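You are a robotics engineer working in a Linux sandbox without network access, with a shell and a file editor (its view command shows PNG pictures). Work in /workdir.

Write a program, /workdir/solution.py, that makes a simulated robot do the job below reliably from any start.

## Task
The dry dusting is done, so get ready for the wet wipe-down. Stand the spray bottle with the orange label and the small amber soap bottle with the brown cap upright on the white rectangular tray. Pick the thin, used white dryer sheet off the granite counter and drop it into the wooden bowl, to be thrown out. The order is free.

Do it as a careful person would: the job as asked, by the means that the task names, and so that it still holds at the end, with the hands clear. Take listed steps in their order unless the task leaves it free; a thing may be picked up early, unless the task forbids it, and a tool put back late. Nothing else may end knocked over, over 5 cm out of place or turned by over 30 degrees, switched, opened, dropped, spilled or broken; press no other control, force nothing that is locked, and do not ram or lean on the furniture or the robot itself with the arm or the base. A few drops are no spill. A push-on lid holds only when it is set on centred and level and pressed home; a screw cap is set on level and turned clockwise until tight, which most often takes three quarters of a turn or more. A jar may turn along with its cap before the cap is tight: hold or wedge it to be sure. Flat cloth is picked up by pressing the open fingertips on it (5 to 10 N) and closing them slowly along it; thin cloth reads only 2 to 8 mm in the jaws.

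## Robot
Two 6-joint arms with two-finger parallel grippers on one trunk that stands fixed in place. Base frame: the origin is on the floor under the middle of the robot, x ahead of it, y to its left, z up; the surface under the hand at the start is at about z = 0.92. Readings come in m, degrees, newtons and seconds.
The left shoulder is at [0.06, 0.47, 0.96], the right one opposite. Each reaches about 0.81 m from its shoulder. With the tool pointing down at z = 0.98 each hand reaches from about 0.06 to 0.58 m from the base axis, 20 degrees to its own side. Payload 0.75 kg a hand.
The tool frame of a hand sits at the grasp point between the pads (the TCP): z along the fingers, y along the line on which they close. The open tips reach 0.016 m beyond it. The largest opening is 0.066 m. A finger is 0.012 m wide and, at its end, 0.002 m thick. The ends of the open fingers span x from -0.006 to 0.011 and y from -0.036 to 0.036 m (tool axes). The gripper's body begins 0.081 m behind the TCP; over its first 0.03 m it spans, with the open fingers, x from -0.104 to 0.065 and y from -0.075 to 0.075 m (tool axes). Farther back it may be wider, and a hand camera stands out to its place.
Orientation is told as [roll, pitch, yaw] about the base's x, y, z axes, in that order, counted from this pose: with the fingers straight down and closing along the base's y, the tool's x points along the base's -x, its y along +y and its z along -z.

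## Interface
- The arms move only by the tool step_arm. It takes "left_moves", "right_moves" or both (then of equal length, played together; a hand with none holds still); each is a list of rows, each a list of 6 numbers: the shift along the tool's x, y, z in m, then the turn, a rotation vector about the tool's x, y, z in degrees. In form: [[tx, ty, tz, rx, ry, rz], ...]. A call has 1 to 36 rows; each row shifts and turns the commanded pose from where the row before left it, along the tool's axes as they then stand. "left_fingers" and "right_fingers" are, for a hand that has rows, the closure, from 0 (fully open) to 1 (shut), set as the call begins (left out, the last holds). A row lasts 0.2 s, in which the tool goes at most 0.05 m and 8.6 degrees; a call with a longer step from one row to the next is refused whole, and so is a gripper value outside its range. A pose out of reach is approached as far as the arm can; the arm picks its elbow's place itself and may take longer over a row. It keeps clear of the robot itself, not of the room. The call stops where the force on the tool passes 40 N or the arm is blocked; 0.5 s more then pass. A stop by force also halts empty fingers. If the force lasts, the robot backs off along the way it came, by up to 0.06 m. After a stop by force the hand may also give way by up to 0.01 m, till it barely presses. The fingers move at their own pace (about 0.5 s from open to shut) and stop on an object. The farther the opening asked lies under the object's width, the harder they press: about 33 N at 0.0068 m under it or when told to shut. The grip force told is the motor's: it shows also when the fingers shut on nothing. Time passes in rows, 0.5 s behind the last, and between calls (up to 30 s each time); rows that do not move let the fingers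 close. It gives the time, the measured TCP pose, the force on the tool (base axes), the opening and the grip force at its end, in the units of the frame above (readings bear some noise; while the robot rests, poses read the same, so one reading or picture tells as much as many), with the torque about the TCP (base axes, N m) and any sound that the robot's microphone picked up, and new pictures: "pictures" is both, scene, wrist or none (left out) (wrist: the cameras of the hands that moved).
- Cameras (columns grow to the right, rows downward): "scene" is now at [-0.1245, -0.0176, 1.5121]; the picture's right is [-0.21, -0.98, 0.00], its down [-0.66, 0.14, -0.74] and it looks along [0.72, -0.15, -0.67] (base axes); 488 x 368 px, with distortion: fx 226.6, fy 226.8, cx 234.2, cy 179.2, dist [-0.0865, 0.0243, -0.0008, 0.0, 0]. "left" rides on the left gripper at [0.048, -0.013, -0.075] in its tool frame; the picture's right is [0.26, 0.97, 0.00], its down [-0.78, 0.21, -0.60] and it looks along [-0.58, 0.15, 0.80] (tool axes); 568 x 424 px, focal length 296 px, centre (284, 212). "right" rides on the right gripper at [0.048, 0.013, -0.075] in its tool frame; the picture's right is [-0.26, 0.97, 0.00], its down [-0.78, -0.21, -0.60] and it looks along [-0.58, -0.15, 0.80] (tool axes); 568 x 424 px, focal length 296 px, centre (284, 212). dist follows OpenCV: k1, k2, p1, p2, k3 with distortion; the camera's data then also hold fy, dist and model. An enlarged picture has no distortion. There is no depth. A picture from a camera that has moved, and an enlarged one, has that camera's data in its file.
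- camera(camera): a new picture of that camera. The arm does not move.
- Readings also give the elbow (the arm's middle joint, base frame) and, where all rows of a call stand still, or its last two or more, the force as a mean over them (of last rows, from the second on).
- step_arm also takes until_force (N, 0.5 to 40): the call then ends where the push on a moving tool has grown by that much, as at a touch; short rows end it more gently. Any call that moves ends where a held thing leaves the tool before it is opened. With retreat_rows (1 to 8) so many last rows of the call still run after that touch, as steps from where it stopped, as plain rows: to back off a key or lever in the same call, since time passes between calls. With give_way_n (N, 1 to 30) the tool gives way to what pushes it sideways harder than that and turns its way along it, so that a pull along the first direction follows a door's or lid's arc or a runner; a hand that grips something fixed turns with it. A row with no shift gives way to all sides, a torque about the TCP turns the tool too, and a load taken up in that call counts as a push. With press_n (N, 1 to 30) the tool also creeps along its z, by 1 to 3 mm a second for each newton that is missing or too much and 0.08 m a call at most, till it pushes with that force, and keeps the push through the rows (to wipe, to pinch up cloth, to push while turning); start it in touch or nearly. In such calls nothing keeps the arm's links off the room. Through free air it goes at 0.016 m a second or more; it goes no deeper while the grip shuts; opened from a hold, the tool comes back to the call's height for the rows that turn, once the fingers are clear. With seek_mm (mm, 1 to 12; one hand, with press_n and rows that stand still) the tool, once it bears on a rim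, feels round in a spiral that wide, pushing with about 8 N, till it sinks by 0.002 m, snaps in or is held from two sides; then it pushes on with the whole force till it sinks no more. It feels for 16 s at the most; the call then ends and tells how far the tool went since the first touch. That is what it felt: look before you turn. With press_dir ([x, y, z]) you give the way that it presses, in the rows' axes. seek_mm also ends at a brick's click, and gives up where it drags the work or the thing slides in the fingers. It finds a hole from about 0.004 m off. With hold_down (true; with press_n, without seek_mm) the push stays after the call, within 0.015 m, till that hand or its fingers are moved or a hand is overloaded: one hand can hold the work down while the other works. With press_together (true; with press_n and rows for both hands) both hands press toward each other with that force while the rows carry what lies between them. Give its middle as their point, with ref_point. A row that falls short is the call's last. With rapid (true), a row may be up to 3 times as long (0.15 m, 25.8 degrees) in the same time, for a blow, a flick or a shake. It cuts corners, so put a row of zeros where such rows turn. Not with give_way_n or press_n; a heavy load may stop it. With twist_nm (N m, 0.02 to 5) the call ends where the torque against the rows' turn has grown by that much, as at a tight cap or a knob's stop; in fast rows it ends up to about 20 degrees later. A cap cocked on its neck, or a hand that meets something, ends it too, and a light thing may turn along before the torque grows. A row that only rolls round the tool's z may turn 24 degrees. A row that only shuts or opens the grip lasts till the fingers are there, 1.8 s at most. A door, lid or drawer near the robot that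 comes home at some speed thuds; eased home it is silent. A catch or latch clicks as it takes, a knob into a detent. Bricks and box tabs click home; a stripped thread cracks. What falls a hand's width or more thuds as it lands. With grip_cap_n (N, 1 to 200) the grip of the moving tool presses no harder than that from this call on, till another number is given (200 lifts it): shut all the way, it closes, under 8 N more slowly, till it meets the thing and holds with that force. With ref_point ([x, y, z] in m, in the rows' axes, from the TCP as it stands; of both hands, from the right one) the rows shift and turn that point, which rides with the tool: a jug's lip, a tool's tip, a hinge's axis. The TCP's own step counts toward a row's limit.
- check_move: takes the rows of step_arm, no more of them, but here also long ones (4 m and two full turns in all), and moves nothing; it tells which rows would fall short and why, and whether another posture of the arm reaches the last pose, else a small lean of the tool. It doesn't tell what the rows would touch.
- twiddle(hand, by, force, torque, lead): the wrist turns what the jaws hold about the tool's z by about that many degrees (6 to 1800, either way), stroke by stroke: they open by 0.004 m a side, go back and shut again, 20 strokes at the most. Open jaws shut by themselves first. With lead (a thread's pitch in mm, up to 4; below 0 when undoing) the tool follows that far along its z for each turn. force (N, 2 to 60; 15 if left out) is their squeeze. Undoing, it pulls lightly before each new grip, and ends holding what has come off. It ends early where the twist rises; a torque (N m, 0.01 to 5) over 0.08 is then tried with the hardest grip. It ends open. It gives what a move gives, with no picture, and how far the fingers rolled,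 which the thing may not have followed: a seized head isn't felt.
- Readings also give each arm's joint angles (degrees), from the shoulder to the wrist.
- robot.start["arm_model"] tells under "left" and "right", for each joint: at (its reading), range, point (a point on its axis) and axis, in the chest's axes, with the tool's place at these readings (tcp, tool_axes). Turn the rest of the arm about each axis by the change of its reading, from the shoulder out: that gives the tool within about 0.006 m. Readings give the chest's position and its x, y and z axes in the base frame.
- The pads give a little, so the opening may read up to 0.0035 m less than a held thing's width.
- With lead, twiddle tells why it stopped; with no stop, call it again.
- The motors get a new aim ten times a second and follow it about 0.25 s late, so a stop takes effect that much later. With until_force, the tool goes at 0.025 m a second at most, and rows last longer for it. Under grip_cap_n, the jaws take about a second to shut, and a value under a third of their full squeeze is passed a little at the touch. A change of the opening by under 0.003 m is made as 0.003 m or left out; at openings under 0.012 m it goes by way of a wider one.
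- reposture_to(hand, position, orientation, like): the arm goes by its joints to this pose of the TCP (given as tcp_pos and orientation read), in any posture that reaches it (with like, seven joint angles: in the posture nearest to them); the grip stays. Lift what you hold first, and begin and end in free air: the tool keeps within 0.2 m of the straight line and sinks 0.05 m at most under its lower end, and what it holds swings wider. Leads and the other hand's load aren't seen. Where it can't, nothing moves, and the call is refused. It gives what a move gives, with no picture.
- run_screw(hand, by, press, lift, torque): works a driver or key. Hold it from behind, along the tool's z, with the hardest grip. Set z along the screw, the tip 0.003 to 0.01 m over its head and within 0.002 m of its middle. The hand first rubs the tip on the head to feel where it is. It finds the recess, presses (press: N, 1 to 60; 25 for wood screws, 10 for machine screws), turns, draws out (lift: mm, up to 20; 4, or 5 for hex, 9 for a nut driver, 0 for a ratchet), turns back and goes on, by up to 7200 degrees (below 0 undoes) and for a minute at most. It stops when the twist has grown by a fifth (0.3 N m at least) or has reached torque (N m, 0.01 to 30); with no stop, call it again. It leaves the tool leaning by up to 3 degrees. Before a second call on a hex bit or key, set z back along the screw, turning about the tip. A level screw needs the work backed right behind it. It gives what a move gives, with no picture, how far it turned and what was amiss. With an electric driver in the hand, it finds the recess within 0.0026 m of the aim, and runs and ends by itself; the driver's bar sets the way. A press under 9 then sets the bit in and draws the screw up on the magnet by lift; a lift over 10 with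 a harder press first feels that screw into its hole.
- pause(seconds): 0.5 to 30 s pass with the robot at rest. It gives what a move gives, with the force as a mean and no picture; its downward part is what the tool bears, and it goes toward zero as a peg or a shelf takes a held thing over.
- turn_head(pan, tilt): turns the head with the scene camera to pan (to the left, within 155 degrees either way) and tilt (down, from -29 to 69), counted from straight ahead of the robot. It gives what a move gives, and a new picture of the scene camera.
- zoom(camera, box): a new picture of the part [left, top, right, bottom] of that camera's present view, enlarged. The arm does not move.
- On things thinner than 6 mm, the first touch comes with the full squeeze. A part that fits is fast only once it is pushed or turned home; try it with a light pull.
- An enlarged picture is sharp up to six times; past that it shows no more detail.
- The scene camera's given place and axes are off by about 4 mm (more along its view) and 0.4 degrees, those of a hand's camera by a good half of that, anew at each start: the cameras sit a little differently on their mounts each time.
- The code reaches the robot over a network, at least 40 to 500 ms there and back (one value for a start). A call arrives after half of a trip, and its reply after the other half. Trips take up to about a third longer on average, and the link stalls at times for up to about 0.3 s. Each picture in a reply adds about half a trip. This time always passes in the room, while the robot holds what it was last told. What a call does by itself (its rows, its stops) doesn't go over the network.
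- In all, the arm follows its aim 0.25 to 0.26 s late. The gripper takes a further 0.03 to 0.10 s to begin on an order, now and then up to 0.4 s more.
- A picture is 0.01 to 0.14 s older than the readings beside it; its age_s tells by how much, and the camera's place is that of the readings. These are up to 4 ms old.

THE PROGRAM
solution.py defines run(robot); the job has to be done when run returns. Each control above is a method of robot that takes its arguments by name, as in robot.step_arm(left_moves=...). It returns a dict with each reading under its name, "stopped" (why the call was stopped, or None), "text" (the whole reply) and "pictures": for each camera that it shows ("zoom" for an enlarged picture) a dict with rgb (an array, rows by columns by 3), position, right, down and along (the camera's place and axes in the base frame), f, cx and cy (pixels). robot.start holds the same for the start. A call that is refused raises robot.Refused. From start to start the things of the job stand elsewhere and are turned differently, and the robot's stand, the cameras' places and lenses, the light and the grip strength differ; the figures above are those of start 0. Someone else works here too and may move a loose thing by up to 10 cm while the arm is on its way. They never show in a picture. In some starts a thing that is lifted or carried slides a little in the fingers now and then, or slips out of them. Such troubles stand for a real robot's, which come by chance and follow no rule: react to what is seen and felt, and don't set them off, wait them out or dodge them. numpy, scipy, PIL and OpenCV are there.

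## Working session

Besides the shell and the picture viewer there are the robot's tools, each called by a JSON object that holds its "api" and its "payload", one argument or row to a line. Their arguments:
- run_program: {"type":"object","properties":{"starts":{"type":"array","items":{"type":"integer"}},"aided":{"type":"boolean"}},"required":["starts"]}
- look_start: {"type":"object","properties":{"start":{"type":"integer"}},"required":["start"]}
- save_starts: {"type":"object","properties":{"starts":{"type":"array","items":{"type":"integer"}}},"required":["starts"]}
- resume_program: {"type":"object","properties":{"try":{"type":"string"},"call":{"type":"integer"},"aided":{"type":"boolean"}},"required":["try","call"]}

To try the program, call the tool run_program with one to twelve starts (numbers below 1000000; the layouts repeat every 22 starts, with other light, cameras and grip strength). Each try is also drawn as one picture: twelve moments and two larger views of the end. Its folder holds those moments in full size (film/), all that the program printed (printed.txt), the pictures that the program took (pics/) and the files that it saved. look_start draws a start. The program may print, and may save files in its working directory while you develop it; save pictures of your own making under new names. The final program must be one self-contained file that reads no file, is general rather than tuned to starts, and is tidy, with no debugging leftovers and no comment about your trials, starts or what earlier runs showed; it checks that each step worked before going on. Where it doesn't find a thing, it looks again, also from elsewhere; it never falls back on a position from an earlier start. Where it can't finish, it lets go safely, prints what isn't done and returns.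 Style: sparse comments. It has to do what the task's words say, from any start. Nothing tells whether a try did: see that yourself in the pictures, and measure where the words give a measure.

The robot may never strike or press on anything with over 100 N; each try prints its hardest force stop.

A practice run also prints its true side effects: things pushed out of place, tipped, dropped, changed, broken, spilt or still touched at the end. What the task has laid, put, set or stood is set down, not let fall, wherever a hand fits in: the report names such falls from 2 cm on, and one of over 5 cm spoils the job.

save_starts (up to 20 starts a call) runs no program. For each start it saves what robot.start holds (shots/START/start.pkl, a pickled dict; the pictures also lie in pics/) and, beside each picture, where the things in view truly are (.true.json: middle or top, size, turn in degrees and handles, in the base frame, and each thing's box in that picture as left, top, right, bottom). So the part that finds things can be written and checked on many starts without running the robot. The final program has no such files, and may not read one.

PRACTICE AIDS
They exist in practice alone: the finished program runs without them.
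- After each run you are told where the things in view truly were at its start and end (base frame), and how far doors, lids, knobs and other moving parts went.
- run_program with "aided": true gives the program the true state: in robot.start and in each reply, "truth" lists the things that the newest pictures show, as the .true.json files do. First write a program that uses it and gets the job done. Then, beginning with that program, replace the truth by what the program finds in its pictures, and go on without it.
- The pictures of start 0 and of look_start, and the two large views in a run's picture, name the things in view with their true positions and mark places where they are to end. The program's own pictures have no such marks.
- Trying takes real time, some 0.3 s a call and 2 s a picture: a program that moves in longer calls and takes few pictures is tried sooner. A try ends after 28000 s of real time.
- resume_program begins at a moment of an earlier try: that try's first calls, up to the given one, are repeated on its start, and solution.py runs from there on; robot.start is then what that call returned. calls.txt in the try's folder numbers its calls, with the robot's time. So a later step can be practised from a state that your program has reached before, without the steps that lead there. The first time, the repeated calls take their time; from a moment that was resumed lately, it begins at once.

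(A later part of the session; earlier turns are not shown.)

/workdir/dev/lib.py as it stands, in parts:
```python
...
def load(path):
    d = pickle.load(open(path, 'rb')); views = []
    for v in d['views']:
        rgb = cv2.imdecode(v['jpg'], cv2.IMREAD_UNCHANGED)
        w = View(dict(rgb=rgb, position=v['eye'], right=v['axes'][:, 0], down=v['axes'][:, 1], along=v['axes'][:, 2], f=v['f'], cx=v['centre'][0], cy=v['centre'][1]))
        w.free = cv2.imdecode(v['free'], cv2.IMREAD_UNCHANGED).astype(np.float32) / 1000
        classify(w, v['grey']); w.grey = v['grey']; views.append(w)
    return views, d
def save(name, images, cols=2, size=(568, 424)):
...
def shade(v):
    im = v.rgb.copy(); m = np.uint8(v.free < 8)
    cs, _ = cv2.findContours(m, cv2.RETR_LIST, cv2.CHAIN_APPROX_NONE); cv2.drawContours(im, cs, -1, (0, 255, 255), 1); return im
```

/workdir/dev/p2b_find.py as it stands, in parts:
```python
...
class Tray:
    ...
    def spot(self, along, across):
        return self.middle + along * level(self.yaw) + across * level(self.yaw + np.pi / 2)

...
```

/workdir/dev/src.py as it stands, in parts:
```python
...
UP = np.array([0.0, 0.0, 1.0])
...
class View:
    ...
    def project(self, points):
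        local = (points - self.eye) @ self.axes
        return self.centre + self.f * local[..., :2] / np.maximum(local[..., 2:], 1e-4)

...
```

View /workdir/pics/a.png

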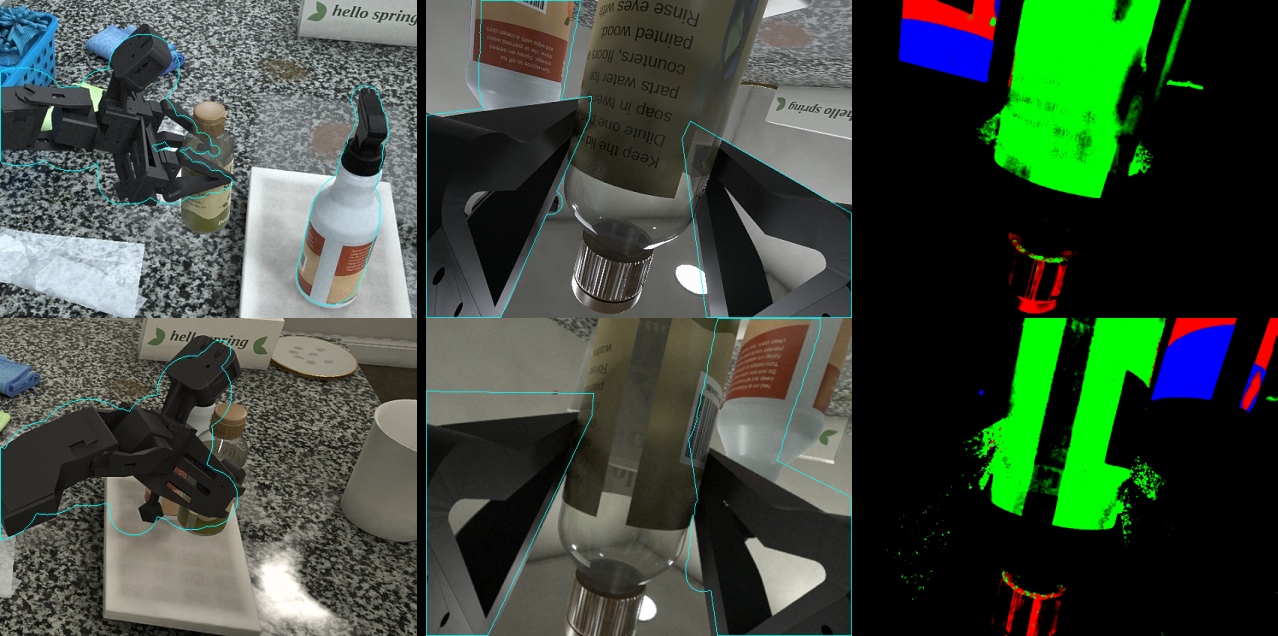

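{"api": "run_program", "payload": {
  "starts": [29,30,31,32,33,34,35,36]
}}

```text
start 29: the program ran to its end; ended at 143 s after 112 calls; force stops 0; side effects: none; picture: runs/008_start29/film.png
truly, at the start (base frame, m): surface spray bottle middle [0.34, 0.03, 1.011], turned 180.0 degrees; decor riser top [0.42, -0.1, 0.959], turned 0.0 degrees; soap bottle middle [0.425, 0.036, 0.99], turned -139.0 degrees; used dryer sheet middle [0.371, 0.196, 0.925], its own corners [[0.339, 0.082, 0.933], [0.43, 0.099, 0.92], [0.392, 0.277, 0.955], [0.411, 0.268, 0.932]], 62% lying open; wooden bowl middle [0.354, 0.518, 0.946], turned 145.0 degrees; surface spray head middle [0.346, 0.03, 1.039], turned 180.0 degrees; flip lid middle [0.425, 0.036, 1.067], turned to -0.0 degrees (shut 0.0, open 150.0); countertop bin middle [0.565, -0.405, 0.995], turned 0.0 degrees; window spray head middle [0.59, 0.467, 1.061], turned 4.0 degrees; decor riser middle [0.42, -0.1, 0.94], turned 0.0 degrees; window spray bottle middle [0.598, 0.468, 1.032], turned 4.0 degrees
truly, at the end (base frame, m): surface spray bottle middle [0.377, -0.102, 1.051], turned -172.0 degrees; decor riser top [0.42, -0.1, 0.959], turned 0.0 degrees; soap bottle middle [0.495, -0.077, 1.03], turned -151.0 degrees; used dryer sheet middle [0.352, 0.512, 0.939], its own corners [[0.363, 0.438, 0.951], [0.404, 0.459, 0.965], [0.359, 0.564, 0.96], [0.383, 0.56, 0.941]], 35% lying open; wooden bowl middle [0.354, 0.518, 0.946], turned 145.0 degrees; window spray nozzle middle [0.546, 0.464, 1.166], turned to -0.0 degrees (shut -90.0, open 0.0); window spray trigger middle [0.561, 0.465, 1.137], turned to -0.0 degrees (shut 0.0, open 17.0); window spray head middle [0.59, 0.467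, 1.061], turned 4.0 degrees; surface spray head middle [0.382, -0.101, 1.079], turned -172.0 degrees; surface spray nozzle middle [0.417, -0.097, 1.171], turned to -0.0 degrees (shut -90.0, open 0.0); surface spray trigger middle [0.405, -0.098, 1.143], turned to -0.0 degrees (shut 0.0, open 17.0); countertop bin middle [0.565, -0.405, 0.995], turned 0.0 degrees; window spray bottle middle [0.598, 0.468, 1.032], turned 4.0 degrees; degreaser spray trigger middle [0.669, 0.437, 1.139], turned to -0.0 degrees (shut 0.0, open 17.0); degreaser spray head middle [0.674, 0.458, 1.058], turned 76.0 degrees
truly, parts that move: flip lid turns from 0 (shut) to 150 (open) degrees: -0 at the start, -0 to -0 on the way, -0 at the end; window spray nozzle turns from -90 (shut) to 0 (open) degrees: -0 at the start, -0 to -0 on the way, -0 at the end; window spray trigger turns from 0 (shut) to 17 (open) degrees: -0 at the start, -0 to -0 on the way, -0 at the end; degreaser spray trigger turns from 0 (shut) to 17 (open) degrees: -0 at the start, -0 to -0 on the way, -0 at the end; degreaser spray nozzle turns from -90 (shut) to 0 (open) degrees: -90 at the start, -90 to -90 on the way, -90 at the end; surface spray nozzle turns from -90 (shut) to 0 (open) degrees: -0 at the start, -0 to -0 on the way, -0 at the end; surface spray trigger turns from 0 (shut) to 17 (open) degrees: -0 at the start, -0 to -0 on the way, -0 at the end; box flap turns from 0 (shut) to 170 (open) degrees: -0 at the start, -0 to -0 on the way, -0 at the end
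the right hand takes the spray bottle
the left hand takes the soap bottle
the left hand takes the dryer sheet
done: both bottles stand on the tray and the dryer sheet is in the bowl

start 30: the program ran to its end; ended at 143 s after 115 calls; force stops 0; side effects: none; picture: runs/008_start30/film.png
truly, at the start (base frame, m): surface spray bottle middle [0.34, 0.03, 1.011], turned 180.0 degrees; decor riser top [0.42, -0.1, 0.959], turned 0.0 degrees; soap bottle middle [0.521, 0.055, 0.99], turned 149.0 degrees; used dryer sheet middle [0.371, 0.196, 0.925], its own corners [[0.339, 0.082, 0.933], [0.43, 0.099, 0.92], [0.392, 0.277, 0.955], [0.411, 0.268, 0.932]], 62% lying open; wooden bowl middle [0.372, 0.427, 0.946], turned 85.0 degrees; surface spray head middle [0.346, 0.03, 1.039], turned 180.0 degrees; flip lid middle [0.521, 0.055, 1.067], turned to -0.0 degrees (shut 0.0, open 150.0); cap middle [0.521, 0.055, 1.055], turned 149.0 degrees; countertop bin middle [0.565, -0.405, 0.995], turned 0.0 degrees; decor riser middle [0.42, -0.1, 0.94], turned 0.0 degrees; microfibre rag middle [0.664, 0.217, 0.927], its own corners [[0.737, 0.249, 0.933], [0.722, 0.274, 0.928], [0.729, 0.274, 0.923], [0.728, 0.261, 0.935]], 26% lying open; window spray bottle middle [0.598, 0.468, 1.032], turned 4.0 degrees
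truly, at the end (base frame, m): surface spray bottle middle [0.377, -0.103, 1.051], turned 178.0 degrees; decor riser top [0.42, -0.1, 0.959], turned 0.0 degrees; soap bottle middle [0.498, -0.077, 1.03], turned 131.0 degrees; used dryer sheet middle [0.366, 0.428, 0.939], its own corners [[0.356, 0.353, 0.964], [0.427, 0.371, 0.946], [0.374, 0.484, 0.967], [0.399, 0.466, 0.953]], 37% lying open; wooden bowl middle [0.372, 0.427, 0.946], turned 85.0 degrees; window spray nozzle middle [0.546, 0.464, 1.166], turned to -0.0 degrees (shut -90.0, open 0.0); window spray trigger middle [0.561, 0.465, 1.137], turned to -0.0 degrees (shut 0.0, open 17.0); window spray head middle [0.59, 0.467, 1.061], turned 4.0 degrees; surface spray head middle [0.383, -0.103, 1.079], turned 178.0 degrees; surface spray nozzle middle [0.418, -0.104, 1.171], turned to -0.0 degrees (shut -90.0, open 0.0); surface spray trigger middle [0.406, -0.103, 1.143], turned to -0.0 degrees (shut 0.0, open 17.0); countertop bin middle [0.565, -0.405, 0.995], turned 0.0 degrees; window spray bottle middle [0.598, 0.468, 1.032], turned 4.0 degrees; degreaser spray trigger middle [0.669, 0.437, 1.139], turned to -0.0 degrees (shut 0.0, open 17.0); degreaser spray head middle [0.674, 0.458, 1.058], turned 76.0 degrees
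truly, parts that move: flip lid turns from 0 (shut) to 150 (open) degrees: -0 at the start, -0 to -0 on the way, -0 at the end; window spray nozzle turns from -90 (shut) to 0 (open) degrees: -0 at the start, -0 to -0 on the way, -0 at the end; window spray trigger turns from 0 (shut) to 17 (open) degrees: -0 at the start, -0 to -0 on the way, -0 at the end; degreaser spray trigger turns from 0 (shut) to 17 (open) degrees: -0 at the start, -0 to -0 on the way, -0 at the end; degreaser spray nozzle turns from -90 (shut) to 0 (open) degrees: -90 at the start, -90 to -90 on the way, -90 at the end; surface spray nozzle turns from -90 (shut) to 0 (open) degrees: -0 at the start, -0 to -0 on the way, -0 at the end; surface spray trigger turns from 0 (shut) to 17 (open) degrees: -0 at the start, -0 to -0 on the way, -0 at the end; box flap turns from 0 (shut) to 170 (open) degrees: -0 at the start, -0 to -0 on the way, -0 at the end
the right hand takes the spray bottle
the left hand takes the soap bottle
the left hand takes the dryer sheet
done: both bottles stand on the tray and the dryer sheet is in the bowl

start 31: the program ran to its end; ended at 206 s after 138 calls; force stops 0; side effects: none; picture: runs/008_start31/film.png
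truly, at the start (base frame, m): surface spray bottle middle [0.39, -0.22, 1.011], turned 180.0 degrees; decor riser top [0.47, -0.35, 0.959], turned 0.0 degrees; soap bottle middle [0.663, -0.193, 0.99], turned -56.0 degrees; used dryer sheet middle [0.421, -0.054, 0.925], its own corners [[0.389, -0.168, 0.933], [0.48, -0.151, 0.92], [0.442, 0.027, 0.955], [0.461, 0.018, 0.932]], 62% lying open; wooden bowl middle [0.439, 0.259, 0.946], turned -24.0 degrees; surface spray head middle [0.396, -0.22, 1.039], turned 180.0 degrees; surface spray trigger middle [0.418, -0.22, 1.103], turned to -0.0 degrees (shut 0.0, open 17.0); surface spray nozzle middle [0.431, -0.22, 1.131], turned to -0.0 degrees (shut -90.0, open 0.0); decor riser middle [0.47, -0.35, 0.94], turned 0.0 degrees; flip lid middle [0.663, -0.193, 1.067], turned to -0.0 degrees (shut 0.0, open 150.0); cap middle [0.663, -0.193, 1.055], turned -56.0 degrees; window spray nozzle middle [0.596, 0.214, 1.166], turned to -0.0 degrees (shut -90.0, open 0.0); window spray trigger middle [0.611, 0.215, 1.137], turned to -0.0 degrees (shut 0.0, open 17.0); window spray head middle [0.64, 0.217, 1.061], turned 4.0 degrees
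truly, at the end (base frame, m): surface spray bottle middle [0.422, -0.345, 1.051], turned 160.0 degrees; soap bottle middle [0.528, -0.354, 1.03], turned -89.0 degrees; used dryer sheet middle [0.429, 0.269, 0.946], its own corners [[0.429, 0.189, 0.949], [0.486, 0.217, 0.976], [0.433, 0.307, 0.981], [0.455, 0.301, 0.964]], 33% lying open; wooden bowl middle [0.439, 0.259, 0.946], turned -24.0 degrees; surface spray head middle [0.427, -0.347, 1.079], turned 160.0 degrees; surface spray nozzle middle [0.46, -0.359, 1.171], turned to -0.0 degrees (shut -90.0, open 0.0); surface spray trigger middle [0.448, -0.355, 1.143], turned to -0.0 degrees (shut 0.0, open 17.0); flip lid middle [0.528, -0.354, 1.107], turned to -0.0 degrees (shut 0.0, open 150.0); cap middle [0.528, -0.354, 1.095], turned -89.0 degrees; decor riser middle [0.47, -0.35, 0.94], turned 0.0 degrees; window spray nozzle middle [0.596, 0.214, 1.166], turned to -0.0 degrees (shut -90.0, open 0.0); window spray trigger middle [0.611, 0.215, 1.137], turned to -0.0 degrees (shut 0.0, open 17.0)
truly, parts that move: surface spray trigger turns from 0 (shut) to 17 (open) degrees: -0 at the start, -0 to -0 on the way, -0 at the end; surface spray nozzle turns from -90 (shut) to 0 (open) degrees: -0 at the start, -0 to -0 on the way, -0 at the end; flip lid turns from 0 (shut) to 150 (open) degrees: -0 at the start, -0 to -0 on the way, -0 at the end; window spray nozzle turns from -90 (shut) to 0 (open) degrees: -0 at the start, -0 to -0 on the way, -0 at the end; window spray trigger turns from 0 (shut) to 17 (open) degrees: -0 at the start, -0 to -0 on the way, -0 at the end; box flap turns from 0 (shut) to 170 (open) degrees: -0 at the start, -0 to -0 on the way, -0 at the end; degreaser spray trigger turns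 from 0 (shut) to 17 (open) degrees: -0 at the start, -0 to -0 on the way, -0 at the end
the right hand takes the soap bottle
the right arm was stopped: stopped in row 7 (right hand): the held thing left the tool; the commanded pose is now the measured one
the right hand takes the soap bottle
the right hand takes the spray bottle
the left hand takes the dryer sheet
done: both bottles stand on the tray and the dryer sheet is in the bowl

start 32: the program ran to its end; ended at 140 s after 117 calls; force stops 0; side effects: none; picture: runs/008_start32/film.png
truly, at the start (base frame, m): surface spray bottle middle [0.34, 0.03, 1.011], turned 180.0 degrees; decor riser top [0.42, -0.1, 0.959], turned 0.0 degrees; soap bottle middle [0.498, 0.196, 0.99], turned 123.0 degrees; used dryer sheet middle [0.371, 0.196, 0.925], its own corners [[0.339, 0.082, 0.933], [0.43, 0.099, 0.92], [0.392, 0.277, 0.955], [0.411, 0.268, 0.932]], 62% lying open; wooden bowl middle [0.386, 0.454, 0.946], turned 66.0 degrees; flip lid middle [0.498, 0.196, 1.067], turned to -0.0 degrees (shut 0.0, open 150.0); cap middle [0.498, 0.196, 1.055], turned 123.0 degrees; surface spray head middle [0.346, 0.03, 1.039], turned 180.0 degrees; window spray trigger middle [0.561, 0.465, 1.137], turned to -0.0 degrees (shut 0.0, open 17.0); countertop bin middle [0.565, -0.405, 0.995], turned 0.0 degrees; window spray bottle middle [0.598, 0.468, 1.032], turned 4.0 degrees; cleaning caddy middle [0.671, 0.407, 1.002], turned -6.0 degrees; box flap middle [0.706, 0.378, 1.056], turned to -0.0 degrees (shut 0.0, open 170.0); degreaser spray bottle middle [0.675, 0.463, 1.031], turned 76.0 degrees; microfibre rag middle [0.664, 0.217, 0.927], its own corners [[0.737, 0.249, 0.933], [0.722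, 0.274, 0.928], [0.729, 0.274, 0.923], [0.728, 0.261, 0.935]], 26% lying open; dusting mitt middle [0.704, 0.337, 0.971]
truly, at the end (base frame, m): surface spray bottle middle [0.377, -0.101, 1.051], turned 179.0 degrees; decor riser top [0.42, -0.1, 0.959], turned 0.0 degrees; soap bottle middle [0.493, -0.08, 1.03], turned 33.0 degrees; used dryer sheet middle [0.385, 0.455, 0.938], its own corners [[0.38, 0.378, 0.959], [0.422, 0.405, 0.985], [0.4, 0.493, 0.961], [0.417, 0.497, 0.941]], 35% lying open; wooden bowl middle [0.386, 0.454, 0.946], turned 66.0 degrees; window spray nozzle middle [0.546, 0.464, 1.166], turned to -0.0 degrees (shut -90.0, open 0.0); window spray trigger middle [0.561, 0.465, 1.137], turned to -0.0 degrees (shut 0.0, open 17.0); window spray head middle [0.59, 0.467, 1.061], turned 4.0 degrees; surface spray head middle [0.383, -0.101, 1.079], turned 179.0 degrees; surface spray nozzle middle [0.418, -0.102, 1.171], turned to -0.0 degrees (shut -90.0, open 0.0); surface spray trigger middle [0.405, -0.102, 1.143], turned to -0.0 degrees (shut 0.0, open 17.0); countertop bin middle [0.565, -0.405, 0.995], turned 0.0 degrees; window spray bottle middle [0.598, 0.468, 1.032], turned 4.0 degrees; degreaser spray trigger middle [0.669, 0.437, 1.139], turned to -0.0 degrees (shut 0.0, open 17.0); degreaser spray head middle [0.674, 0.458, 1.058], turned 76.0 degrees
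truly, parts that move: flip lid turns from 0 (shut) to 150 (open) degrees: -0 at the start, -0 to -0 on the way, -0 at the end; window spray trigger turns from 0 (shut) to 17 (open) degrees: -0 at the start, -0 to -0 on the way, -0 at the end; box flap turns from 0 (shut) to 170 (open) degrees: -0 at the start, -0 to -0 on the way, -0 at the end; degreaser spray trigger turns from 0 (shut) to 17 (open) degrees: -0 at the start, -0 to -0 on the way, -0 at the end; window spray nozzle turns from -90 (shut) to 0 (open) degrees: -0 at the start, -0 to -0 on the way, -0 at the end; degreaser spray nozzle turns from -90 (shut) to 0 (open) degrees: -90 at the start, -90 to -90 on the way, -90 at the end; surface spray nozzle turns from -90 (shut) to 0 (open) degrees: -0 at the start, -0 to -0 on the way, -0 at the end; surface spray trigger turns from 0 (shut) to 17 (open) degrees: -0 at the start, -0 to -0 on the way, -0 at the end
the right hand takes the spray bottle
the left hand takes the soap bottle
the left hand takes the dryer sheet
done: both bottles stand on the tray and the dryer sheet is in the bowl

start 33: the program ran to its end; ended at 154 s after 113 calls; force stops 0; side effects: none; picture: runs/008_start33/film.png
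truly, at the start (base frame, m): surface spray bottle middle [0.34, 0.03, 1.011], turned 180.0 degrees; decor riser top [0.42, -0.1, 0.959], turned 0.0 degrees; soap bottle middle [0.577, 0.04, 0.99], turned 154.0 degrees; used dryer sheet middle [0.371, 0.196, 0.925], its own corners [[0.339, 0.082, 0.933], [0.43, 0.099, 0.92], [0.392, 0.277, 0.955], [0.411, 0.268, 0.932]], 62% lying open; wooden bowl middle [0.399, 0.47, 0.946], turned -173.0 degrees; surface spray head middle [0.346, 0.03, 1.039], turned 180.0 degrees; countertop bin middle [0.565, -0.405, 0.995], turned 0.0 degrees; flip lid middle [0.577, 0.04, 1.067], turned to -0.0 degrees (shut 0.0, open 150.0); cap middle [0.577, 0.04, 1.055], turned 154.0 degrees; decor riser middle [0.42, -0.1, 0.94], turned 0.0 degrees; window spray bottle middle [0.598, 0.468, 1.032], turned 4.0 degrees
truly, at the end (base frame, m): surface spray bottle middle [0.375, -0.102, 1.051], turned -175.0 degrees; decor riser top [0.42, -0.1, 0.959], turned 0.0 degrees; soap bottle middle [0.495, -0.077, 1.03], turned 134.0 degrees; used dryer sheet middle [0.396, 0.473, 0.942], its own corners [[0.45, 0.411, 0.945], [0.479, 0.48, 0.949], [0.374, 0.518, 0.971], [0.394, 0.525, 0.946]], 37% lying open; wooden bowl middle [0.399, 0.47, 0.946], turned -173.0 degrees; window spray nozzle middle [0.546, 0.464, 1.166], turned to -0.0 degrees (shut -90.0, open 0.0); window spray trigger middle [0.561, 0.465, 1.137], turned to -0.0 degrees (shut 0.0, open 17.0); window spray head middle [0.59, 0.467, 1.061], turned 4.0 degrees; surface spray head middle [0.381, -0.102, 1.079], turned -175.0 degrees; surface spray nozzle middle [0.416, -0.099, 1.171], turned to -0.0 degrees (shut -90.0, open 0.0); surface spray trigger middle [0.403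, -0.1, 1.143], turned to -0.0 degrees (shut 0.0, open 17.0); countertop bin middle [0.565, -0.405, 0.995], turned 0.0 degrees; window spray bottle middle [0.598, 0.468, 1.032], turned 4.0 degrees; degreaser spray trigger middle [0.669, 0.437, 1.139], turned to -0.0 degrees (shut 0.0, open 17.0); degreaser spray head middle [0.674, 0.458, 1.058], turned 76.0 degrees
truly, parts that move: flip lid turns from 0 (shut) to 150 (open) degrees: -0 at the start, -0 to -0 on the way, -0 at the end; window spray trigger turns from 0 (shut) to 17 (open) degrees: -0 at the start, -0 to -0 on the way, -0 at the end; degreaser spray trigger turns from 0 (shut) to 17 (open) degrees: -0 at the start, -0 to -0 on the way, -0 at the end; window spray nozzle turns from -90 (shut) to 0 (open) degrees: -0 at the start, -0 to -0 on the way, -0 at the end; degreaser spray nozzle turns from -90 (shut) to 0 (open) degrees: -90 at the start, -90 to -90 on the way, -90 at the end; surface spray nozzle turns from -90 (shut) to 0 (open) degrees: -0 at the start, -0 to -0 on the way, -0 at the end; surface spray trigger turns from 0 (shut) to 17 (open) degrees: -0 at the start, -0 to -0 on the way, -0 at the end; box flap turns from 0 (shut) to 170 (open) degrees: -0 at the start, -0 to -0 on the way, -0 at the end
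the right hand takes the spray bottle
the left hand takes the soap bottle
the left hand takes the dryer sheet
done: both bottles stand on the tray and the dryer sheet is in the bowl

start 34: the program ran to its end; ended at 189 s after 118 calls; force stops 0; side effects: none; picture: runs/008_start34/film.png
truly, at the start (base frame, m): surface spray bottle middle [0.39, 0.03, 1.011], turned 180.0 degrees; decor riser top [0.47, -0.1, 0.959], turned 0.0 degrees; soap bottle middle [0.537, 0.097, 0.99], turned -18.0 degrees; used dryer sheet middle [0.421, 0.196, 0.925], its own corners [[0.389, 0.082, 0.933], [0.48, 0.099, 0.92], [0.442, 0.277, 0.955], [0.461, 0.268, 0.932]], 62% lying open; wooden bowl middle [0.468, 0.453, 0.946], turned -86.0 degrees; surface spray head middle [0.396, 0.03, 1.039], turned 180.0 degrees; decor riser middle [0.47, -0.1, 0.94], turned 0.0 degrees; flip lid middle [0.537, 0.097, 1.067], turned to -0.0 degrees (shut 0.0, open 150.0); cap middle [0.537, 0.097, 1.055], turned -18.0 degrees; window spray trigger middle [0.611, 0.465, 1.137], turned to -0.0 degrees (shut 0.0, open 17.0)
truly, at the end (base frame, m): surface spray bottle middle [0.424, -0.103, 1.051], turned 179.0 degrees; decor riser top [0.47, -0.1, 0.959], turned 0.0 degrees; soap bottle middle [0.542, -0.074, 1.03], turned -29.0 degrees; used dryer sheet middle [0.463, 0.454, 0.94], its own corners [[0.513, 0.387, 0.951], [0.547, 0.457, 0.951], [0.426, 0.492, 0.967], [0.452, 0.5, 0.956]], 38% lying open; wooden bowl middle [0.468, 0.453, 0.946], turned -86.0 degrees; window spray nozzle middle [0.596, 0.464, 1.166], turned to -0.0 degrees (shut -90.0, open 0.0); window spray trigger middle [0.611, 0.465, 1.137], turned to -0.0 degrees (shut 0.0, open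 17.0); surface spray head middle [0.43, -0.103, 1.079], turned 179.0 degrees; window spray head middle [0.64, 0.467, 1.061], turned 4.0 degrees; surface spray nozzle middle [0.465, -0.104, 1.171], turned to -0.0 degrees (shut -90.0, open 0.0); surface spray trigger middle [0.452, -0.103, 1.143], turned to -0.0 degrees (shut 0.0, open 17.0)
truly, parts that move: flip lid turns from 0 (shut) to 150 (open) degrees: -0 at the start, -0 to -0 on the way, -0 at the end; window spray trigger turns from 0 (shut) to 17 (open) degrees: -0 at the start, -0 to -0 on the way, -0 at the end; window spray nozzle turns from -90 (shut) to 0 (open) degrees: -0 at the start, -0 to -0 on the way, -0 at the end; surface spray trigger turns from 0 (shut) to 17 (open) degrees: -0 at the start, -0 to -0 on the way, -0 at the end; surface spray nozzle turns from -90 (shut) to 0 (open) degrees: -0 at the start, -0 to -0 on the way, -0 at the end; box flap turns from 0 (shut) to 170 (open) degrees: -0 at the start, -0 to -0 on the way, -0 at the end; degreaser spray trigger turns from 0 (shut) to 17 (open) degrees: -0 at the start, -0 to -0 on the way, -0 at the end; refill spray trigger turns from 0 (shut) to 17 (open) degrees: -0 at the start, -0 to -0 on the way, -0 at the end
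the right hand takes the spray bottle
the left hand takes the soap bottle
the left hand takes the dryer sheet
done: both bottles stand on the tray and the dryer sheet is in the bowl

start 35: the program ran to its end; ended at 146 s after 117 calls; force stops 0; side effects: none; picture: runs/008_start35/film.png
truly, at the start (base frame, m): surface spray bottle middle [0.34, -0.02, 1.011], turned 180.0 degrees; decor riser top [0.42, -0.15, 0.959], turned 0.0 degrees; soap bottle middle [0.549, 0.113, 0.99], turned -71.0 degrees; used dryer sheet middle [0.371, 0.146, 0.925], its own corners [[0.339, 0.032, 0.933], [0.43, 0.049, 0.92], [0.392, 0.227, 0.955], [0.411, 0.218, 0.932]], 62% lying open; wooden bowl middle [0.384, 0.437, 0.946], turned 89.0 degrees; surface spray head middle [0.346, -0.02, 1.039], turned 180.0 degrees; surface spray trigger middle [0.368, -0.02, 1.103], turned to -0.0 degrees (shut 0.0, open 17.0); flip lid middle [0.549, 0.113, 1.067], turned to -0.0 degrees (shut 0.0, open 150.0); cap middle [0.549, 0.113, 1.055], turned -71.0 degrees; countertop bin middle [0.565, -0.455, 0.995], turned 0.0 degrees; decor riser middle [0.42, -0.15, 0.94], turned 0.0 degrees; window spray head middle [0.59, 0.417, 1.061], turned 4.0 degrees
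truly, at the end (base frame, m): surface spray bottle middle [0.377, -0.15, 1.051], turned 167.0 degrees; decor riser top [0.42, -0.15, 0.959], turned 0.0 degrees; soap bottle middle [0.491, -0.127, 1.03], turned -141.0 degrees; used dryer sheet middle [0.382, 0.431, 0.939], its own corners [[0.377, 0.36, 0.967], [0.425, 0.388, 0.982], [0.39, 0.481, 0.961], [0.416, 0.474, 0.944]], 33% lying open; wooden bowl middle [0.384, 0.437, 0.946], turned 89.0 degrees; window spray trigger middle [0.561, 0.415, 1.137], turned to -0.0 degrees (shut 0.0, open 17.0); surface spray head middle [0.382, -0.151, 1.079], turned 167.0 degrees; surface spray nozzle middle [0.416, -0.159, 1.171], turned to -0.0 degrees (shut -90.0, open 0.0); surface spray trigger middle [0.404, -0.156, 1.143], turned to -0.0 degrees (shut 0.0, open 17.0); window spray head middle [0.59, 0.417, 1.061], turned 4.0 degrees; countertop bin middle [0.565, -0.455, 0.995], turned 0.0 degrees; window spray bottle middle [0.598, 0.418, 1.032], turned 4.0 degrees; flip lid middle [0.49, -0.127, 1.107], turned to -0.0 degrees (shut 0.0, open 150.0); cap middle [0.491, -0.127, 1.095], turned -141.0 degrees; degreaser spray trigger middle [0.669, 0.387, 1.139], turned to -0.0 degrees (shut 0.0, open 17.0); degreaser spray head middle [0.674, 0.408, 1.058], turned 76.0 degrees
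truly, parts that move: surface spray trigger turns from 0 (shut) to 17 (open) degrees: -0 at the start, -0 to -0 on the way, -0 at the end; flip lid turns from 0 (shut) to 150 (open) degrees: -0 at the start, -0 to -0 on the way, -0 at the end; window spray trigger turns from 0 (shut) to 17 (open) degrees: -0 at the start, -0 to -0 on the way, -0 at the end; degreaser spray trigger turns from 0 (shut) to 17 (open) degrees: -0 at the start, -0 to -0 on the way, -0 at the end; window spray nozzle turns from -90 (shut) to 0 (open) degrees: -0 at the start, -0 to -0 on the way, -0 at the end; degreaser spray nozzle turns from -90 (shut) to 0 (open) degrees: -90 at the start, -90 to -90 on the way, -90 at the end; surface spray nozzle turns from -90 (shut) to 0 (open) degrees: -0 at the start, -0 to -0 on the way, -0 at the end; box flap turns from 0 (shut) to 170 (open) degrees: -0 at the start, -0 to -0 on the way, -0 at the end
the right hand takes the spray bottle
the left hand takes the soap bottle
the left hand takes the dryer sheet
done: both bottles stand on the tray and the dryer sheet is in the bowl

start 36: the program ran to its end; ended at 200 s after 118 calls; force stops 0; side effects: none; picture: runs/008_start36/film.png
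truly, at the start (base frame, m): surface spray bottle middle [0.34, -0.07, 1.011], turned 180.0 degrees; decor riser top [0.42, -0.2, 0.959], turned 0.0 degrees; soap bottle middle [0.543, 0.04, 0.99], turned -68.0 degrees; used dryer sheet middle [0.371, 0.096, 0.925], its own corners [[0.339, -0.018, 0.933], [0.43, -0.001, 0.92], [0.392, 0.177, 0.955], [0.411, 0.168, 0.932]], 62% lying open; wooden bowl middle [0.327, 0.349, 0.946], turned -146.0 degrees; surface spray head middle [0.346, -0.07, 1.039], turned 180.0 degrees; surface spray nozzle middle [0.381, -0.07, 1.131], turned to -0.0 degrees (shut -90.0, open 0.0); decor riser middle [0.42, -0.2, 0.94], turned 0.0 degrees; flip lid middle [0.543, 0.04, 1.067], turned to -0.0 degrees (shut 0.0, open 150.0); cap middle [0.543, 0.04, 1.055], turned -68.0 degrees; window spray trigger middle [0.561, 0.365, 1.137], turned to -0.0 degrees (shut 0.0, open 17.0); window spray head middle [0.59, 0.367, 1.061], turned 4.0 degrees
truly, at the end (base frame, m): surface spray bottle middle [0.377, -0.204, 1.051], turned 175.0 degrees; decor riser top [0.42, -0.2, 0.959], turned 0.0 degrees; soap bottle middle [0.501, -0.229, 1.03], turned -26.0 degrees; used dryer sheet middle [0.323, 0.343, 0.94], its own corners [[0.305, 0.272, 0.951], [0.33, 0.277, 0.979], [0.358, 0.38, 0.961], [0.371, 0.368, 0.942]], 34% lying open; wooden bowl middle [0.327, 0.349, 0.946], turned -146.0 degrees; surface spray head middle [0.383, -0.204, 1.079], turned 175.0 degrees; surface spray nozzle middle [0.418, -0.208, 1.171], turned to -0.0 degrees (shut -90.0, open 0.0); surface spray trigger middle [0.405, -0.206, 1.143], turned to -0.0 degrees (shut 0.0, open 17.0); window spray nozzle middle [0.546, 0.364, 1.166], turned to -0.0 degrees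 (shut -90.0, open 0.0); window spray trigger middle [0.561, 0.365, 1.137], turned to -0.0 degrees (shut 0.0, open 17.0); flip lid middle [0.501, -0.229, 1.107], turned to -0.0 degrees (shut 0.0, open 150.0); window spray head middle [0.59, 0.367, 1.061], turned 4.0 degrees; cap middle [0.501, -0.229, 1.095], turned -26.0 degrees; countertop bin middle [0.565, -0.505, 0.995], turned 0.0 degrees; decor riser middle [0.42, -0.2, 0.94], turned 0.0 degrees; window spray bottle middle [0.598, 0.368, 1.032], turned 4.0 degrees
truly, parts that move: surface spray nozzle turns from -90 (shut) to 0 (open) degrees: -0 at the start, -0 to -0 on the way, -0 at the end; flip lid turns from 0 (shut) to 150 (open) degrees: -0 at the start, -0 to -0 on the way, -0 at the end; window spray trigger turns from 0 (shut) to 17 (open) degrees: -0 at the start, -0 to -0 on the way, -0 at the end; window spray nozzle turns from -90 (shut) to 0 (open) degrees: -0 at the start, -0 to -0 on the way, -0 at the end; degreaser spray trigger turns from 0 (shut) to 17 (open) degrees: -0 at the start, -0 to -0 on the way, -0 at the end; degreaser spray nozzle turns from -90 (shut) to 0 (open) degrees: -90 at the start, -90 to -90 on the way, -90 at the end; surface spray trigger turns from 0 (shut) to 17 (open) degrees: -0 at the start, -0 to -0 on the way, -0 at the end; box flap turns from 0 (shut) to 170 (open) degrees: -0 at the start, -0 to -0 on the way, -0 at the end
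the right hand takes the spray bottle
the right hand takes the soap bottle
the left hand takes the dryer sheet
done: both bottles stand on the tray and the dryer sheet is in the bowl
```

```bash
cd /workdir/dev && python3 sum.py '008*'; sed -n '1,/^\[50 /p' ../runs/008_start31/log.txt | cut -c1-200 | tail -42
```

```text
008_start29 
   spray@22 h146 a38 > h146 a38 s0.78 z22 t2 TRAYCHANGED@26 > h146 a38 s0.77 z17 t2 > h148 a38 s0.73 z0 t0 
   soap@59 h78 a29 > h75 a29 s0.85 z22 t3 > h76 a29 s0.85 z58 t3 > h79 a29 s0.89 z-1 t2 
   pinch@93 w 0.0018 22.4 | end 00000001, 1.0)
008_start30 
   spray@23 h148 a38 > h147 a39 s0.75 z24 t1 TRAYCHANGED@28 > h147 a38 s0.74 z26 t0 > h147 a38 s0.69 z-0 t1 
   soap@62 h77 a29 > h78 a30 s0.76 z22 t1 > h79 a29 s0.86 z57 t3 > h79 a28 s0.84 z-2 t0 
   pinch@95 w 0.0019 32.9 | end 00000001, 1.0)
008_start31 
   soap@21 h80 a44 > h81 a44 s1.04 z24 t1 
   ~26 w 0.0 15.4 stopped in row 7 (right hand): the held thing left the tool; the commanded pose is now the measured one ['stopped in row 7 (right hand): th 
   !26 the right arm was stopped: stopped in row 7 (right hand): the held thing left the tool; the commanded pose is now the measured one 
   soap@46 h80 a44 > h81 a44 s1.09 z28 t1 > h81 a43 s1.10 z31 t3 > h82 a44 s1.01 z-0 t3 
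   spray@85 h147 a38 > h147 a38 s0.79 z24 t3 > h154 a40 s0.88 z30 t2 > h154 a37 s0.88 z0 t0 
   pinch@119 w 0.0025 10.7 
   ~120 w 0.0024 10.7  ['left hand out of reach, approached as far as the arm can: row 12 (row 12: the arm is stretched; short by 0.01 m and 0.0 degrees)'] | end 00000001, 1.0)
008_start32 
   spray@23 h148 a38 > h147 a38 s0.76 z26 t0 TRAYCHANGED@28 > h148 a38 s0.75 z23 t2 > h147 a38 s0.69 z1 t1 
   soap@62 h76 a22 > h76 a24 s0.73 z24 t2 > h78 a21 s0.72 z37 t4 > h78 a20 s0.66 z0 t1 
   pinch@98 w 0.0021 9.9 | end 0.009864, 1.0)
008_start33 
   spray@23 h147 a38 > h149 a39 s0.78 z22 t1 TRAYCHANGED@28 > h149 a39 s0.77 z24 t2 > h150 a39 s0.74 z-0 t1 
   soap@61 h80 a29 > h79 a29 s0.85 z22 t1 > h92 a33 s0.80 z44 t7 
   ~71 w 0.0488 33.0  ['left hand out of reach, approached as far as the arm can: row 6 (row 6: the arm is stretched; short by 0.004 m and 1.0 degrees)'] > h92 a30 s0.86 z2 t1 
   pinch@94 w 0.0019 33.2 | end 0.008775, 1.0)
008_start34 
   spray@23 h148 a38 > h148 a38 s0.88 z24 t1 TRAYCHANGED@27 > h149 a38 s0.81 z14 t2 > h149 a38 s0.81 z-1 t1 
   soap@60 h79 a22 > h76 a22 s0.87 z24 t2 > h80 a21 s0.89 z57 t2 > h78 a23 s0.86 z1 t3 
   pinch@99 w 0.0026 5.5 | end 0.010935, 1.0)
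008_start35 
   spray@23 h147 a38 > h148 a39 s0.79 z18 t2 TRAYCHANGED@28 > h149 a39 s0.89 z35 t0 > h147 a38 s0.78 z0 t2 
   soap@64 h75 a22 > h76 a25 s0.68 z22 t2 > h79 a22 s0.86 z46 t6 > h78 a20 s0.84 z2 t2 
   pinch@98 w 0.0021 11.8 | end 0.008739, 1.0)
008_start36 
   spray@23 h147 a38 > h148 a38 s0.76 z19 t3 TRAYCHANGED@28 > h149 a38 s0.79 z35 t1 > h148 a37 s0.75 z-0 t1 
   soap@62 h77 a22 > h75 a24 s0.72 z27 t4 TRAYCHANGED@67 > h78 a24 s0.89 z33 t1 > h78 a21 s0.90 z-0 t1 
   pinch@98 w 0.0019 32.6 | end 0.009216, 1.0)
[12 21s]   step right 15 {} [0.5577, -0.2611, 1.0898] F [-15.4, -6.9, -7.4] w 0.066 0.1  
[14 21s]   hand right off [-0.1 -3.2  1.8] twist [-1.6 -1.4  2.6] true [ 0.5576 -0.2643  1.0916]
[14 21s] confirm soap bottle foot [ 0.662  -0.1955  0.92  ] axis [0. 0. 1.] noz None s 1.16
[15 25s]   step right 10 {} [0.6322, -0.2165, 1.0358] F [-17.3, -7.7, -3.0] w 0.066 0.0  
[17 25s]   hand right off [ 0.  -5.8  2.6] twist [-1.  -1.2  3.1] true [ 0.6322 -0.2223  1.0384]
[17 25s] confirm soap bottle foot [ 0.6615 -0.1955  0.92  ] axis [0. 0. 1.] noz None s 1.13
[18 29s]   step right 9 {} [0.6628, -0.1895, 0.9966] F [-20.0, -8.4, -3.7] w 0.066 0.0  
[20 29s]   hand right off [ 0.7 -6.4  2.3] twist [-0.9 -1.2  3.1] true [ 0.6635 -0.1959  0.9989]
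[20 29s] confirm soap bottle foot [ 0.6635 -0.196   0.92  ] axis [0. 0. 1.] noz None s 1.02
[21 32s]   step right 5 {'grip_cap_n': 40, 'right_fingers': 1.0} [0.664, -0.1883, 0.9969] F [-11.2, -5.6, 0.6] w 0.0508 30.4  
[21 32s] took soap bottle foot [ 0.0586 -0.0002  0.0533] axis [-0.73 -0.   -0.69] noz None s 1.02
[22 35s]   step right 8 {} [0.6625, -0.1877, 1.0608] F [-26.7, -11.5, -12.3] w 0.0508 29.9  
[24 35s]   hand right off [-0.9 -6.1  2.5] twist [-1.4 -1.3  2.8] true [ 0.6616 -0.1938  1.0633]
[24 35s] hold soap bottle foot [ 0.0595 -0.0016  0.0541] axis [-0.73 -0.01 -0.69] noz None s 1.04 world [ 0.6606 -0.1964  0.9829] [ 0.011 -0.     1.   ]
[25 35s] tray changed False Tray(middle=array([ 0.4718, -0.3515,  0.959 ]), yaw=np.float64(-0.004), score=0.7857853875981142)
[26 40s]   step right 13 {} [0.599, -0.2737, 1.051] F [-0.8, -0.3, 0.3] w 0.0 15.4 stopped in row 7 (right hand): the held thing left the tool; the commanded pose is now the measured one ['stopped in 
[26 40s] >> the right arm was stopped: stopped in row 7 (right hand): the held thing left the tool; the commanded pose is now the measured one
[27 42s]   step right 3 {'right_fingers': 0.0} [0.599, -0.2736, 1.0511] F [-0.5, -1.0, -0.8] w 0.066 0.0  
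[28 46s]   step right 16 {} [0.2516, -0.4368, 1.2546] F [2.7, 2.4, -8.4] w 0.066 0.1  
[36 46s]   hand left off [ 0.3  0.6 -2.6] twist [-2.   2.2 -3.1] true [0.2499 0.4411 1.2576]
[36 46s]   hand right off [-0.8  0.7  1.9] twist [-0.2 -2.3  0.3] true [ 0.2508 -0.4361  1.2565]
[36 46s]   find_bowl Bowl(middle=array([0.44 , 0.256, 0.972]), score=1.0)
[36 46s]   find_sheet (array([ 0.4239, -0.0596,  0.92  ]), 0.01773, 0.0)
[36 46s] LOOK {'thorough': False} tray Tray(middle=array([ 0.474 , -0.3515,  0.959 ]), yaw=np.float64(0.006), score=0.7621559582861385) bowl Bowl(middle=array([0.44 , 0.256, 0.972]), score=1.0) sheet 
     spray bottle foot [ 0.3915 -0.2235  0.92  ] axis [0. 0. 1.] noz [1.   0.06 0.  ] s 0.81
     soap bottle foot [ 0.632 -0.236  0.92 ] axis [0. 0. 1.] noz None s 0.93
[36 46s] PLAN ('right', 'soap bottle', 0.2, 'z', array([ 0.53,  0.48, -0.69]), 'to', array([ 0.529 , -0.3512,  0.959 ]), array([ 0.7 ,  0.18, -0.69]))
[36 46s] >> the right hand takes the soap bottle
[37 57s]   step right 13 {} [0.5372, -0.3176, 1.1008] F [-14.2, -3.6, -6.4] w 0.066 0.1  
[39 57s]   hand right off [ 0.4 -2.8  2.6] twist [-1.1 -1.9  2.4] true [ 0.5376 -0.3204  1.1034]
[39 57s] confirm soap bottle foot [ 0.6315 -0.2365  0.92  ] axis [0. 0. 1.] noz None s 1.13
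[40 62s]   step right 10 {} [0.6065, -0.2592, 1.0328] F [-16.4, -5.3, -2.5] w 0.066 0.0  
[42 62s]   hand right off [ 1.5 -5.   3.2] twist [-0.5 -1.7  3. ] true [ 0.608  -0.2642  1.036 ]
[42 62s] confirm soap bottle foot [ 0.6315 -0.2365  0.92  ] axis [0. 0. 1.] noz None s 1.12
[43 66s]   step right 9 {} [0.6305, -0.2296, 0.9963] F [-17.4, -6.5, -1.6] w 0.066 0.0  
[45 66s]   hand right off [ 1.8 -5.8  3.6] twist [-0.5 -1.7  3.1] true [ 0.6323 -0.2354  0.9999]
[45 66s] confirm soap bottle foot [ 0.6325 -0.2375  0.92  ] axis [0. 0. 1.] noz None s 1.06
[46 69s]   step right 5 {'grip_cap_n': 40, 'right_fingers': 1.0} [0.6319, -0.2292, 0.9968] F [-19.7, -5.9, -0.2] w 0.0492 30.0  
[46 69s] took soap bottle foot [ 0.0599 -0.0011  0.0537] axis [-0.72  0.   -0.69] noz None s 1.06
[47 72s]   step right 8 {} [0.6317, -0.2285, 1.0393] F [-3.4, -0.7, -10.7] w 0.0492 30.3  
[48 73s]   step right 3 {} [0.6332, -0.2286, 1.0647] F [-9.4, -1.9, -11.3] w 0.0492 30.0  
[50 73s]   hand right off [-0.3 -5.7  3.5] twist [-1.1 -1.8  2.7] true [ 0.6329 -0.2343  1.0682]
```

View /workdir/runs/008_start31/film.png

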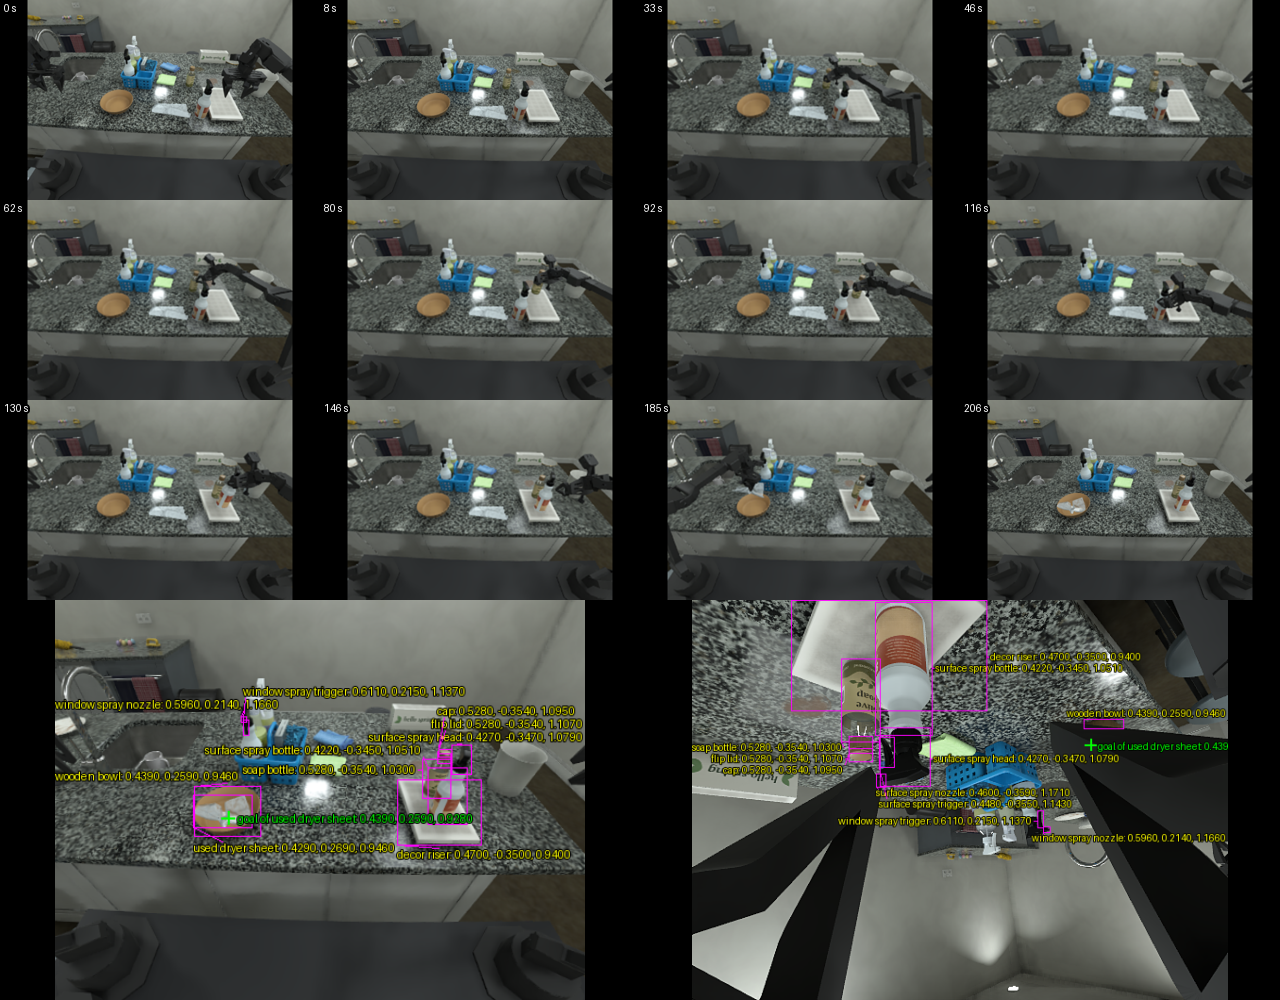

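```bash
cd /workdir/runs && for s in 29 30 32 33 34 35 36; do echo $s $(grep -E 'LOOK|tray changed' 008_start$s/log.txt | sed -E 's/^\[([0-9]+) .*Tray\(middle=array\(\[([^]]*), +0.959 *\]\), yaw=np.float64\(([-0-9.]{1,6})[^)]*\), score=([0-9.]{1,4}).*/\1:\2,\3,s\4|/' | tr -d ' ' | head -7); done; grep -A3 "grip_cap_n': 200" 008_start34/log.txt | cut -c1-160
```

```text
29 11:0.4218,-0.0977,0.0,s0.84| 26:0.429,-0.098,0.022,s0.97| 30:0.429,-0.098,0.022,s0.97| 47:0.4225,-0.0977,-0.002,s0.79| 64:0.4225,-0.0977,-0.002,s0.79| 68:0.4225,-0.0977,-0.002,s0.79| 86:0.4223,-0.0992,0.004,s0.75|
30 11:0.423,-0.0997,0.0,s0.84| 28:0.4325,-0.0997,0.014,s0.99| 32:0.4325,-0.0997,0.014,s0.99| 50:0.4243,-0.099,0.0,s0.83| 67:0.4243,-0.099,0.0,s0.83| 71:0.4243,-0.099,0.0,s0.83| 88:0.4245,-0.1005,0.008,s0.76|
32 11:0.4223,-0.0985,0.0,s0.82| 28:0.4318,-0.0995,0.01,s0.99| 32:0.4318,-0.0995,0.01,s0.99| 50:0.4233,-0.0997,-0.006,s0.79| 67:0.4233,-0.0997,-0.006,s0.79| 71:0.4233,-0.0997,-0.006,s0.79| 91:0.423,-0.1005,0.0,s0.70|
33 11:0.423,-0.0965,0.004,s0.83| 28:0.431,-0.097,0.0180,s0.99| 32:0.431,-0.097,0.0180,s0.99| 49:0.424,-0.0972,0.016,s0.81| 66:0.424,-0.0972,0.016,s0.81| 70:0.424,-0.0972,0.016,s0.81| 87:0.4238,-0.098,0.004,s0.74|
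34 11:0.4718,-0.1017,-0.004,s0.85| 27:0.48,-0.1025,0.012,s0.96| 31:0.48,-0.1025,0.012,s0.96| 48:0.4718,-0.1025,-0.006,s0.81| 65:0.4718,-0.1025,-0.006,s0.81| 69:0.4718,-0.1025,-0.006,s0.81| 91:0.4718,-0.103,-0.004,s0.74|
35 11:0.4235,-0.15,0.004,s0.75| 28:0.4348,-0.1505,0.004,s0.94| 32:0.4348,-0.1505,0.004,s0.94| 50:0.4238,-0.1497,0.004,s0.71| 69:0.4238,-0.1497,0.004,s0.71| 73:0.4238,-0.1497,0.004,s0.71| 91:0.4258,-0.15,-0.006,s0.70|
36 11:0.4223,-0.2007,-0.002,s0.78| 28:0.4325,-0.2047,0.012,s0.82| 32:0.4325,-0.2047,0.012,s0.82| 50:0.4223,-0.2045,-0.018,s0.68| 67:0.432,-0.2062,-0.028,s0.83| 72:0.432,-0.2062,-0.028,s0.83| 91:0.423,-0.203,-0.006,s0.63|
[99 156s]   step left 2 {'grip_cap_n': 200, 'left_fingers': 1.0} [0.4293, 0.1994, 0.9384] F [4.1, -2.9, 12.2] w 0.0026 5.5  
[100 159s]   step left 12 {} [0.3998, 0.2224, 1.0556] F [1.4, 0.0, -7.8] w 0.0024 5.3  
[101 159s]   hand left off [-0.5 -6.  -1.3] twist [ 0.5 -1.  -2. ] true [0.3993 0.2164 1.0543]
[102 165s]   step left 21 {} [0.4637, 0.4554, 1.0954] F [-16.1, -0.1, -10.0] w 0.0024 4.8  
```

```bash
cd /workdir/dev && export OMP_NUM_THREADS=1 && cat > t23.py <<'EOF'
from lib import *
ims = []
for run, n, true in (('008_start30', 28, (0.42,-0.1)), ('008_start35', 28, (0.42,-0.15))):
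    views, d = load(f'/workdir/runs/{run}/v{n:03d}_tray.pkl'); v = views[0]
    im = shade(v); m = np.uint8(255*np.dstack([v.maps['tray']]*3))
    t = Tray(np.r_[true, Tray.TOP], 0.0)
    for dz, c in ((0, (255,0,0)), (0.016, (0,255,0))):
        pts = np.array([t.spot(*(t.HALF*s)) for s in ([-1,-1],[-1,1],[1,1],[1,-1])]) - dz*UP
        for i in (im, m): cv2.polylines(i, [v.project(pts).astype(np.int32)], True, c, 1)
    ims += [im, m]
save('a', ims, cols=2, size=(488, 368))
EOF
python3 t23.py
```

```text
(no output)
```

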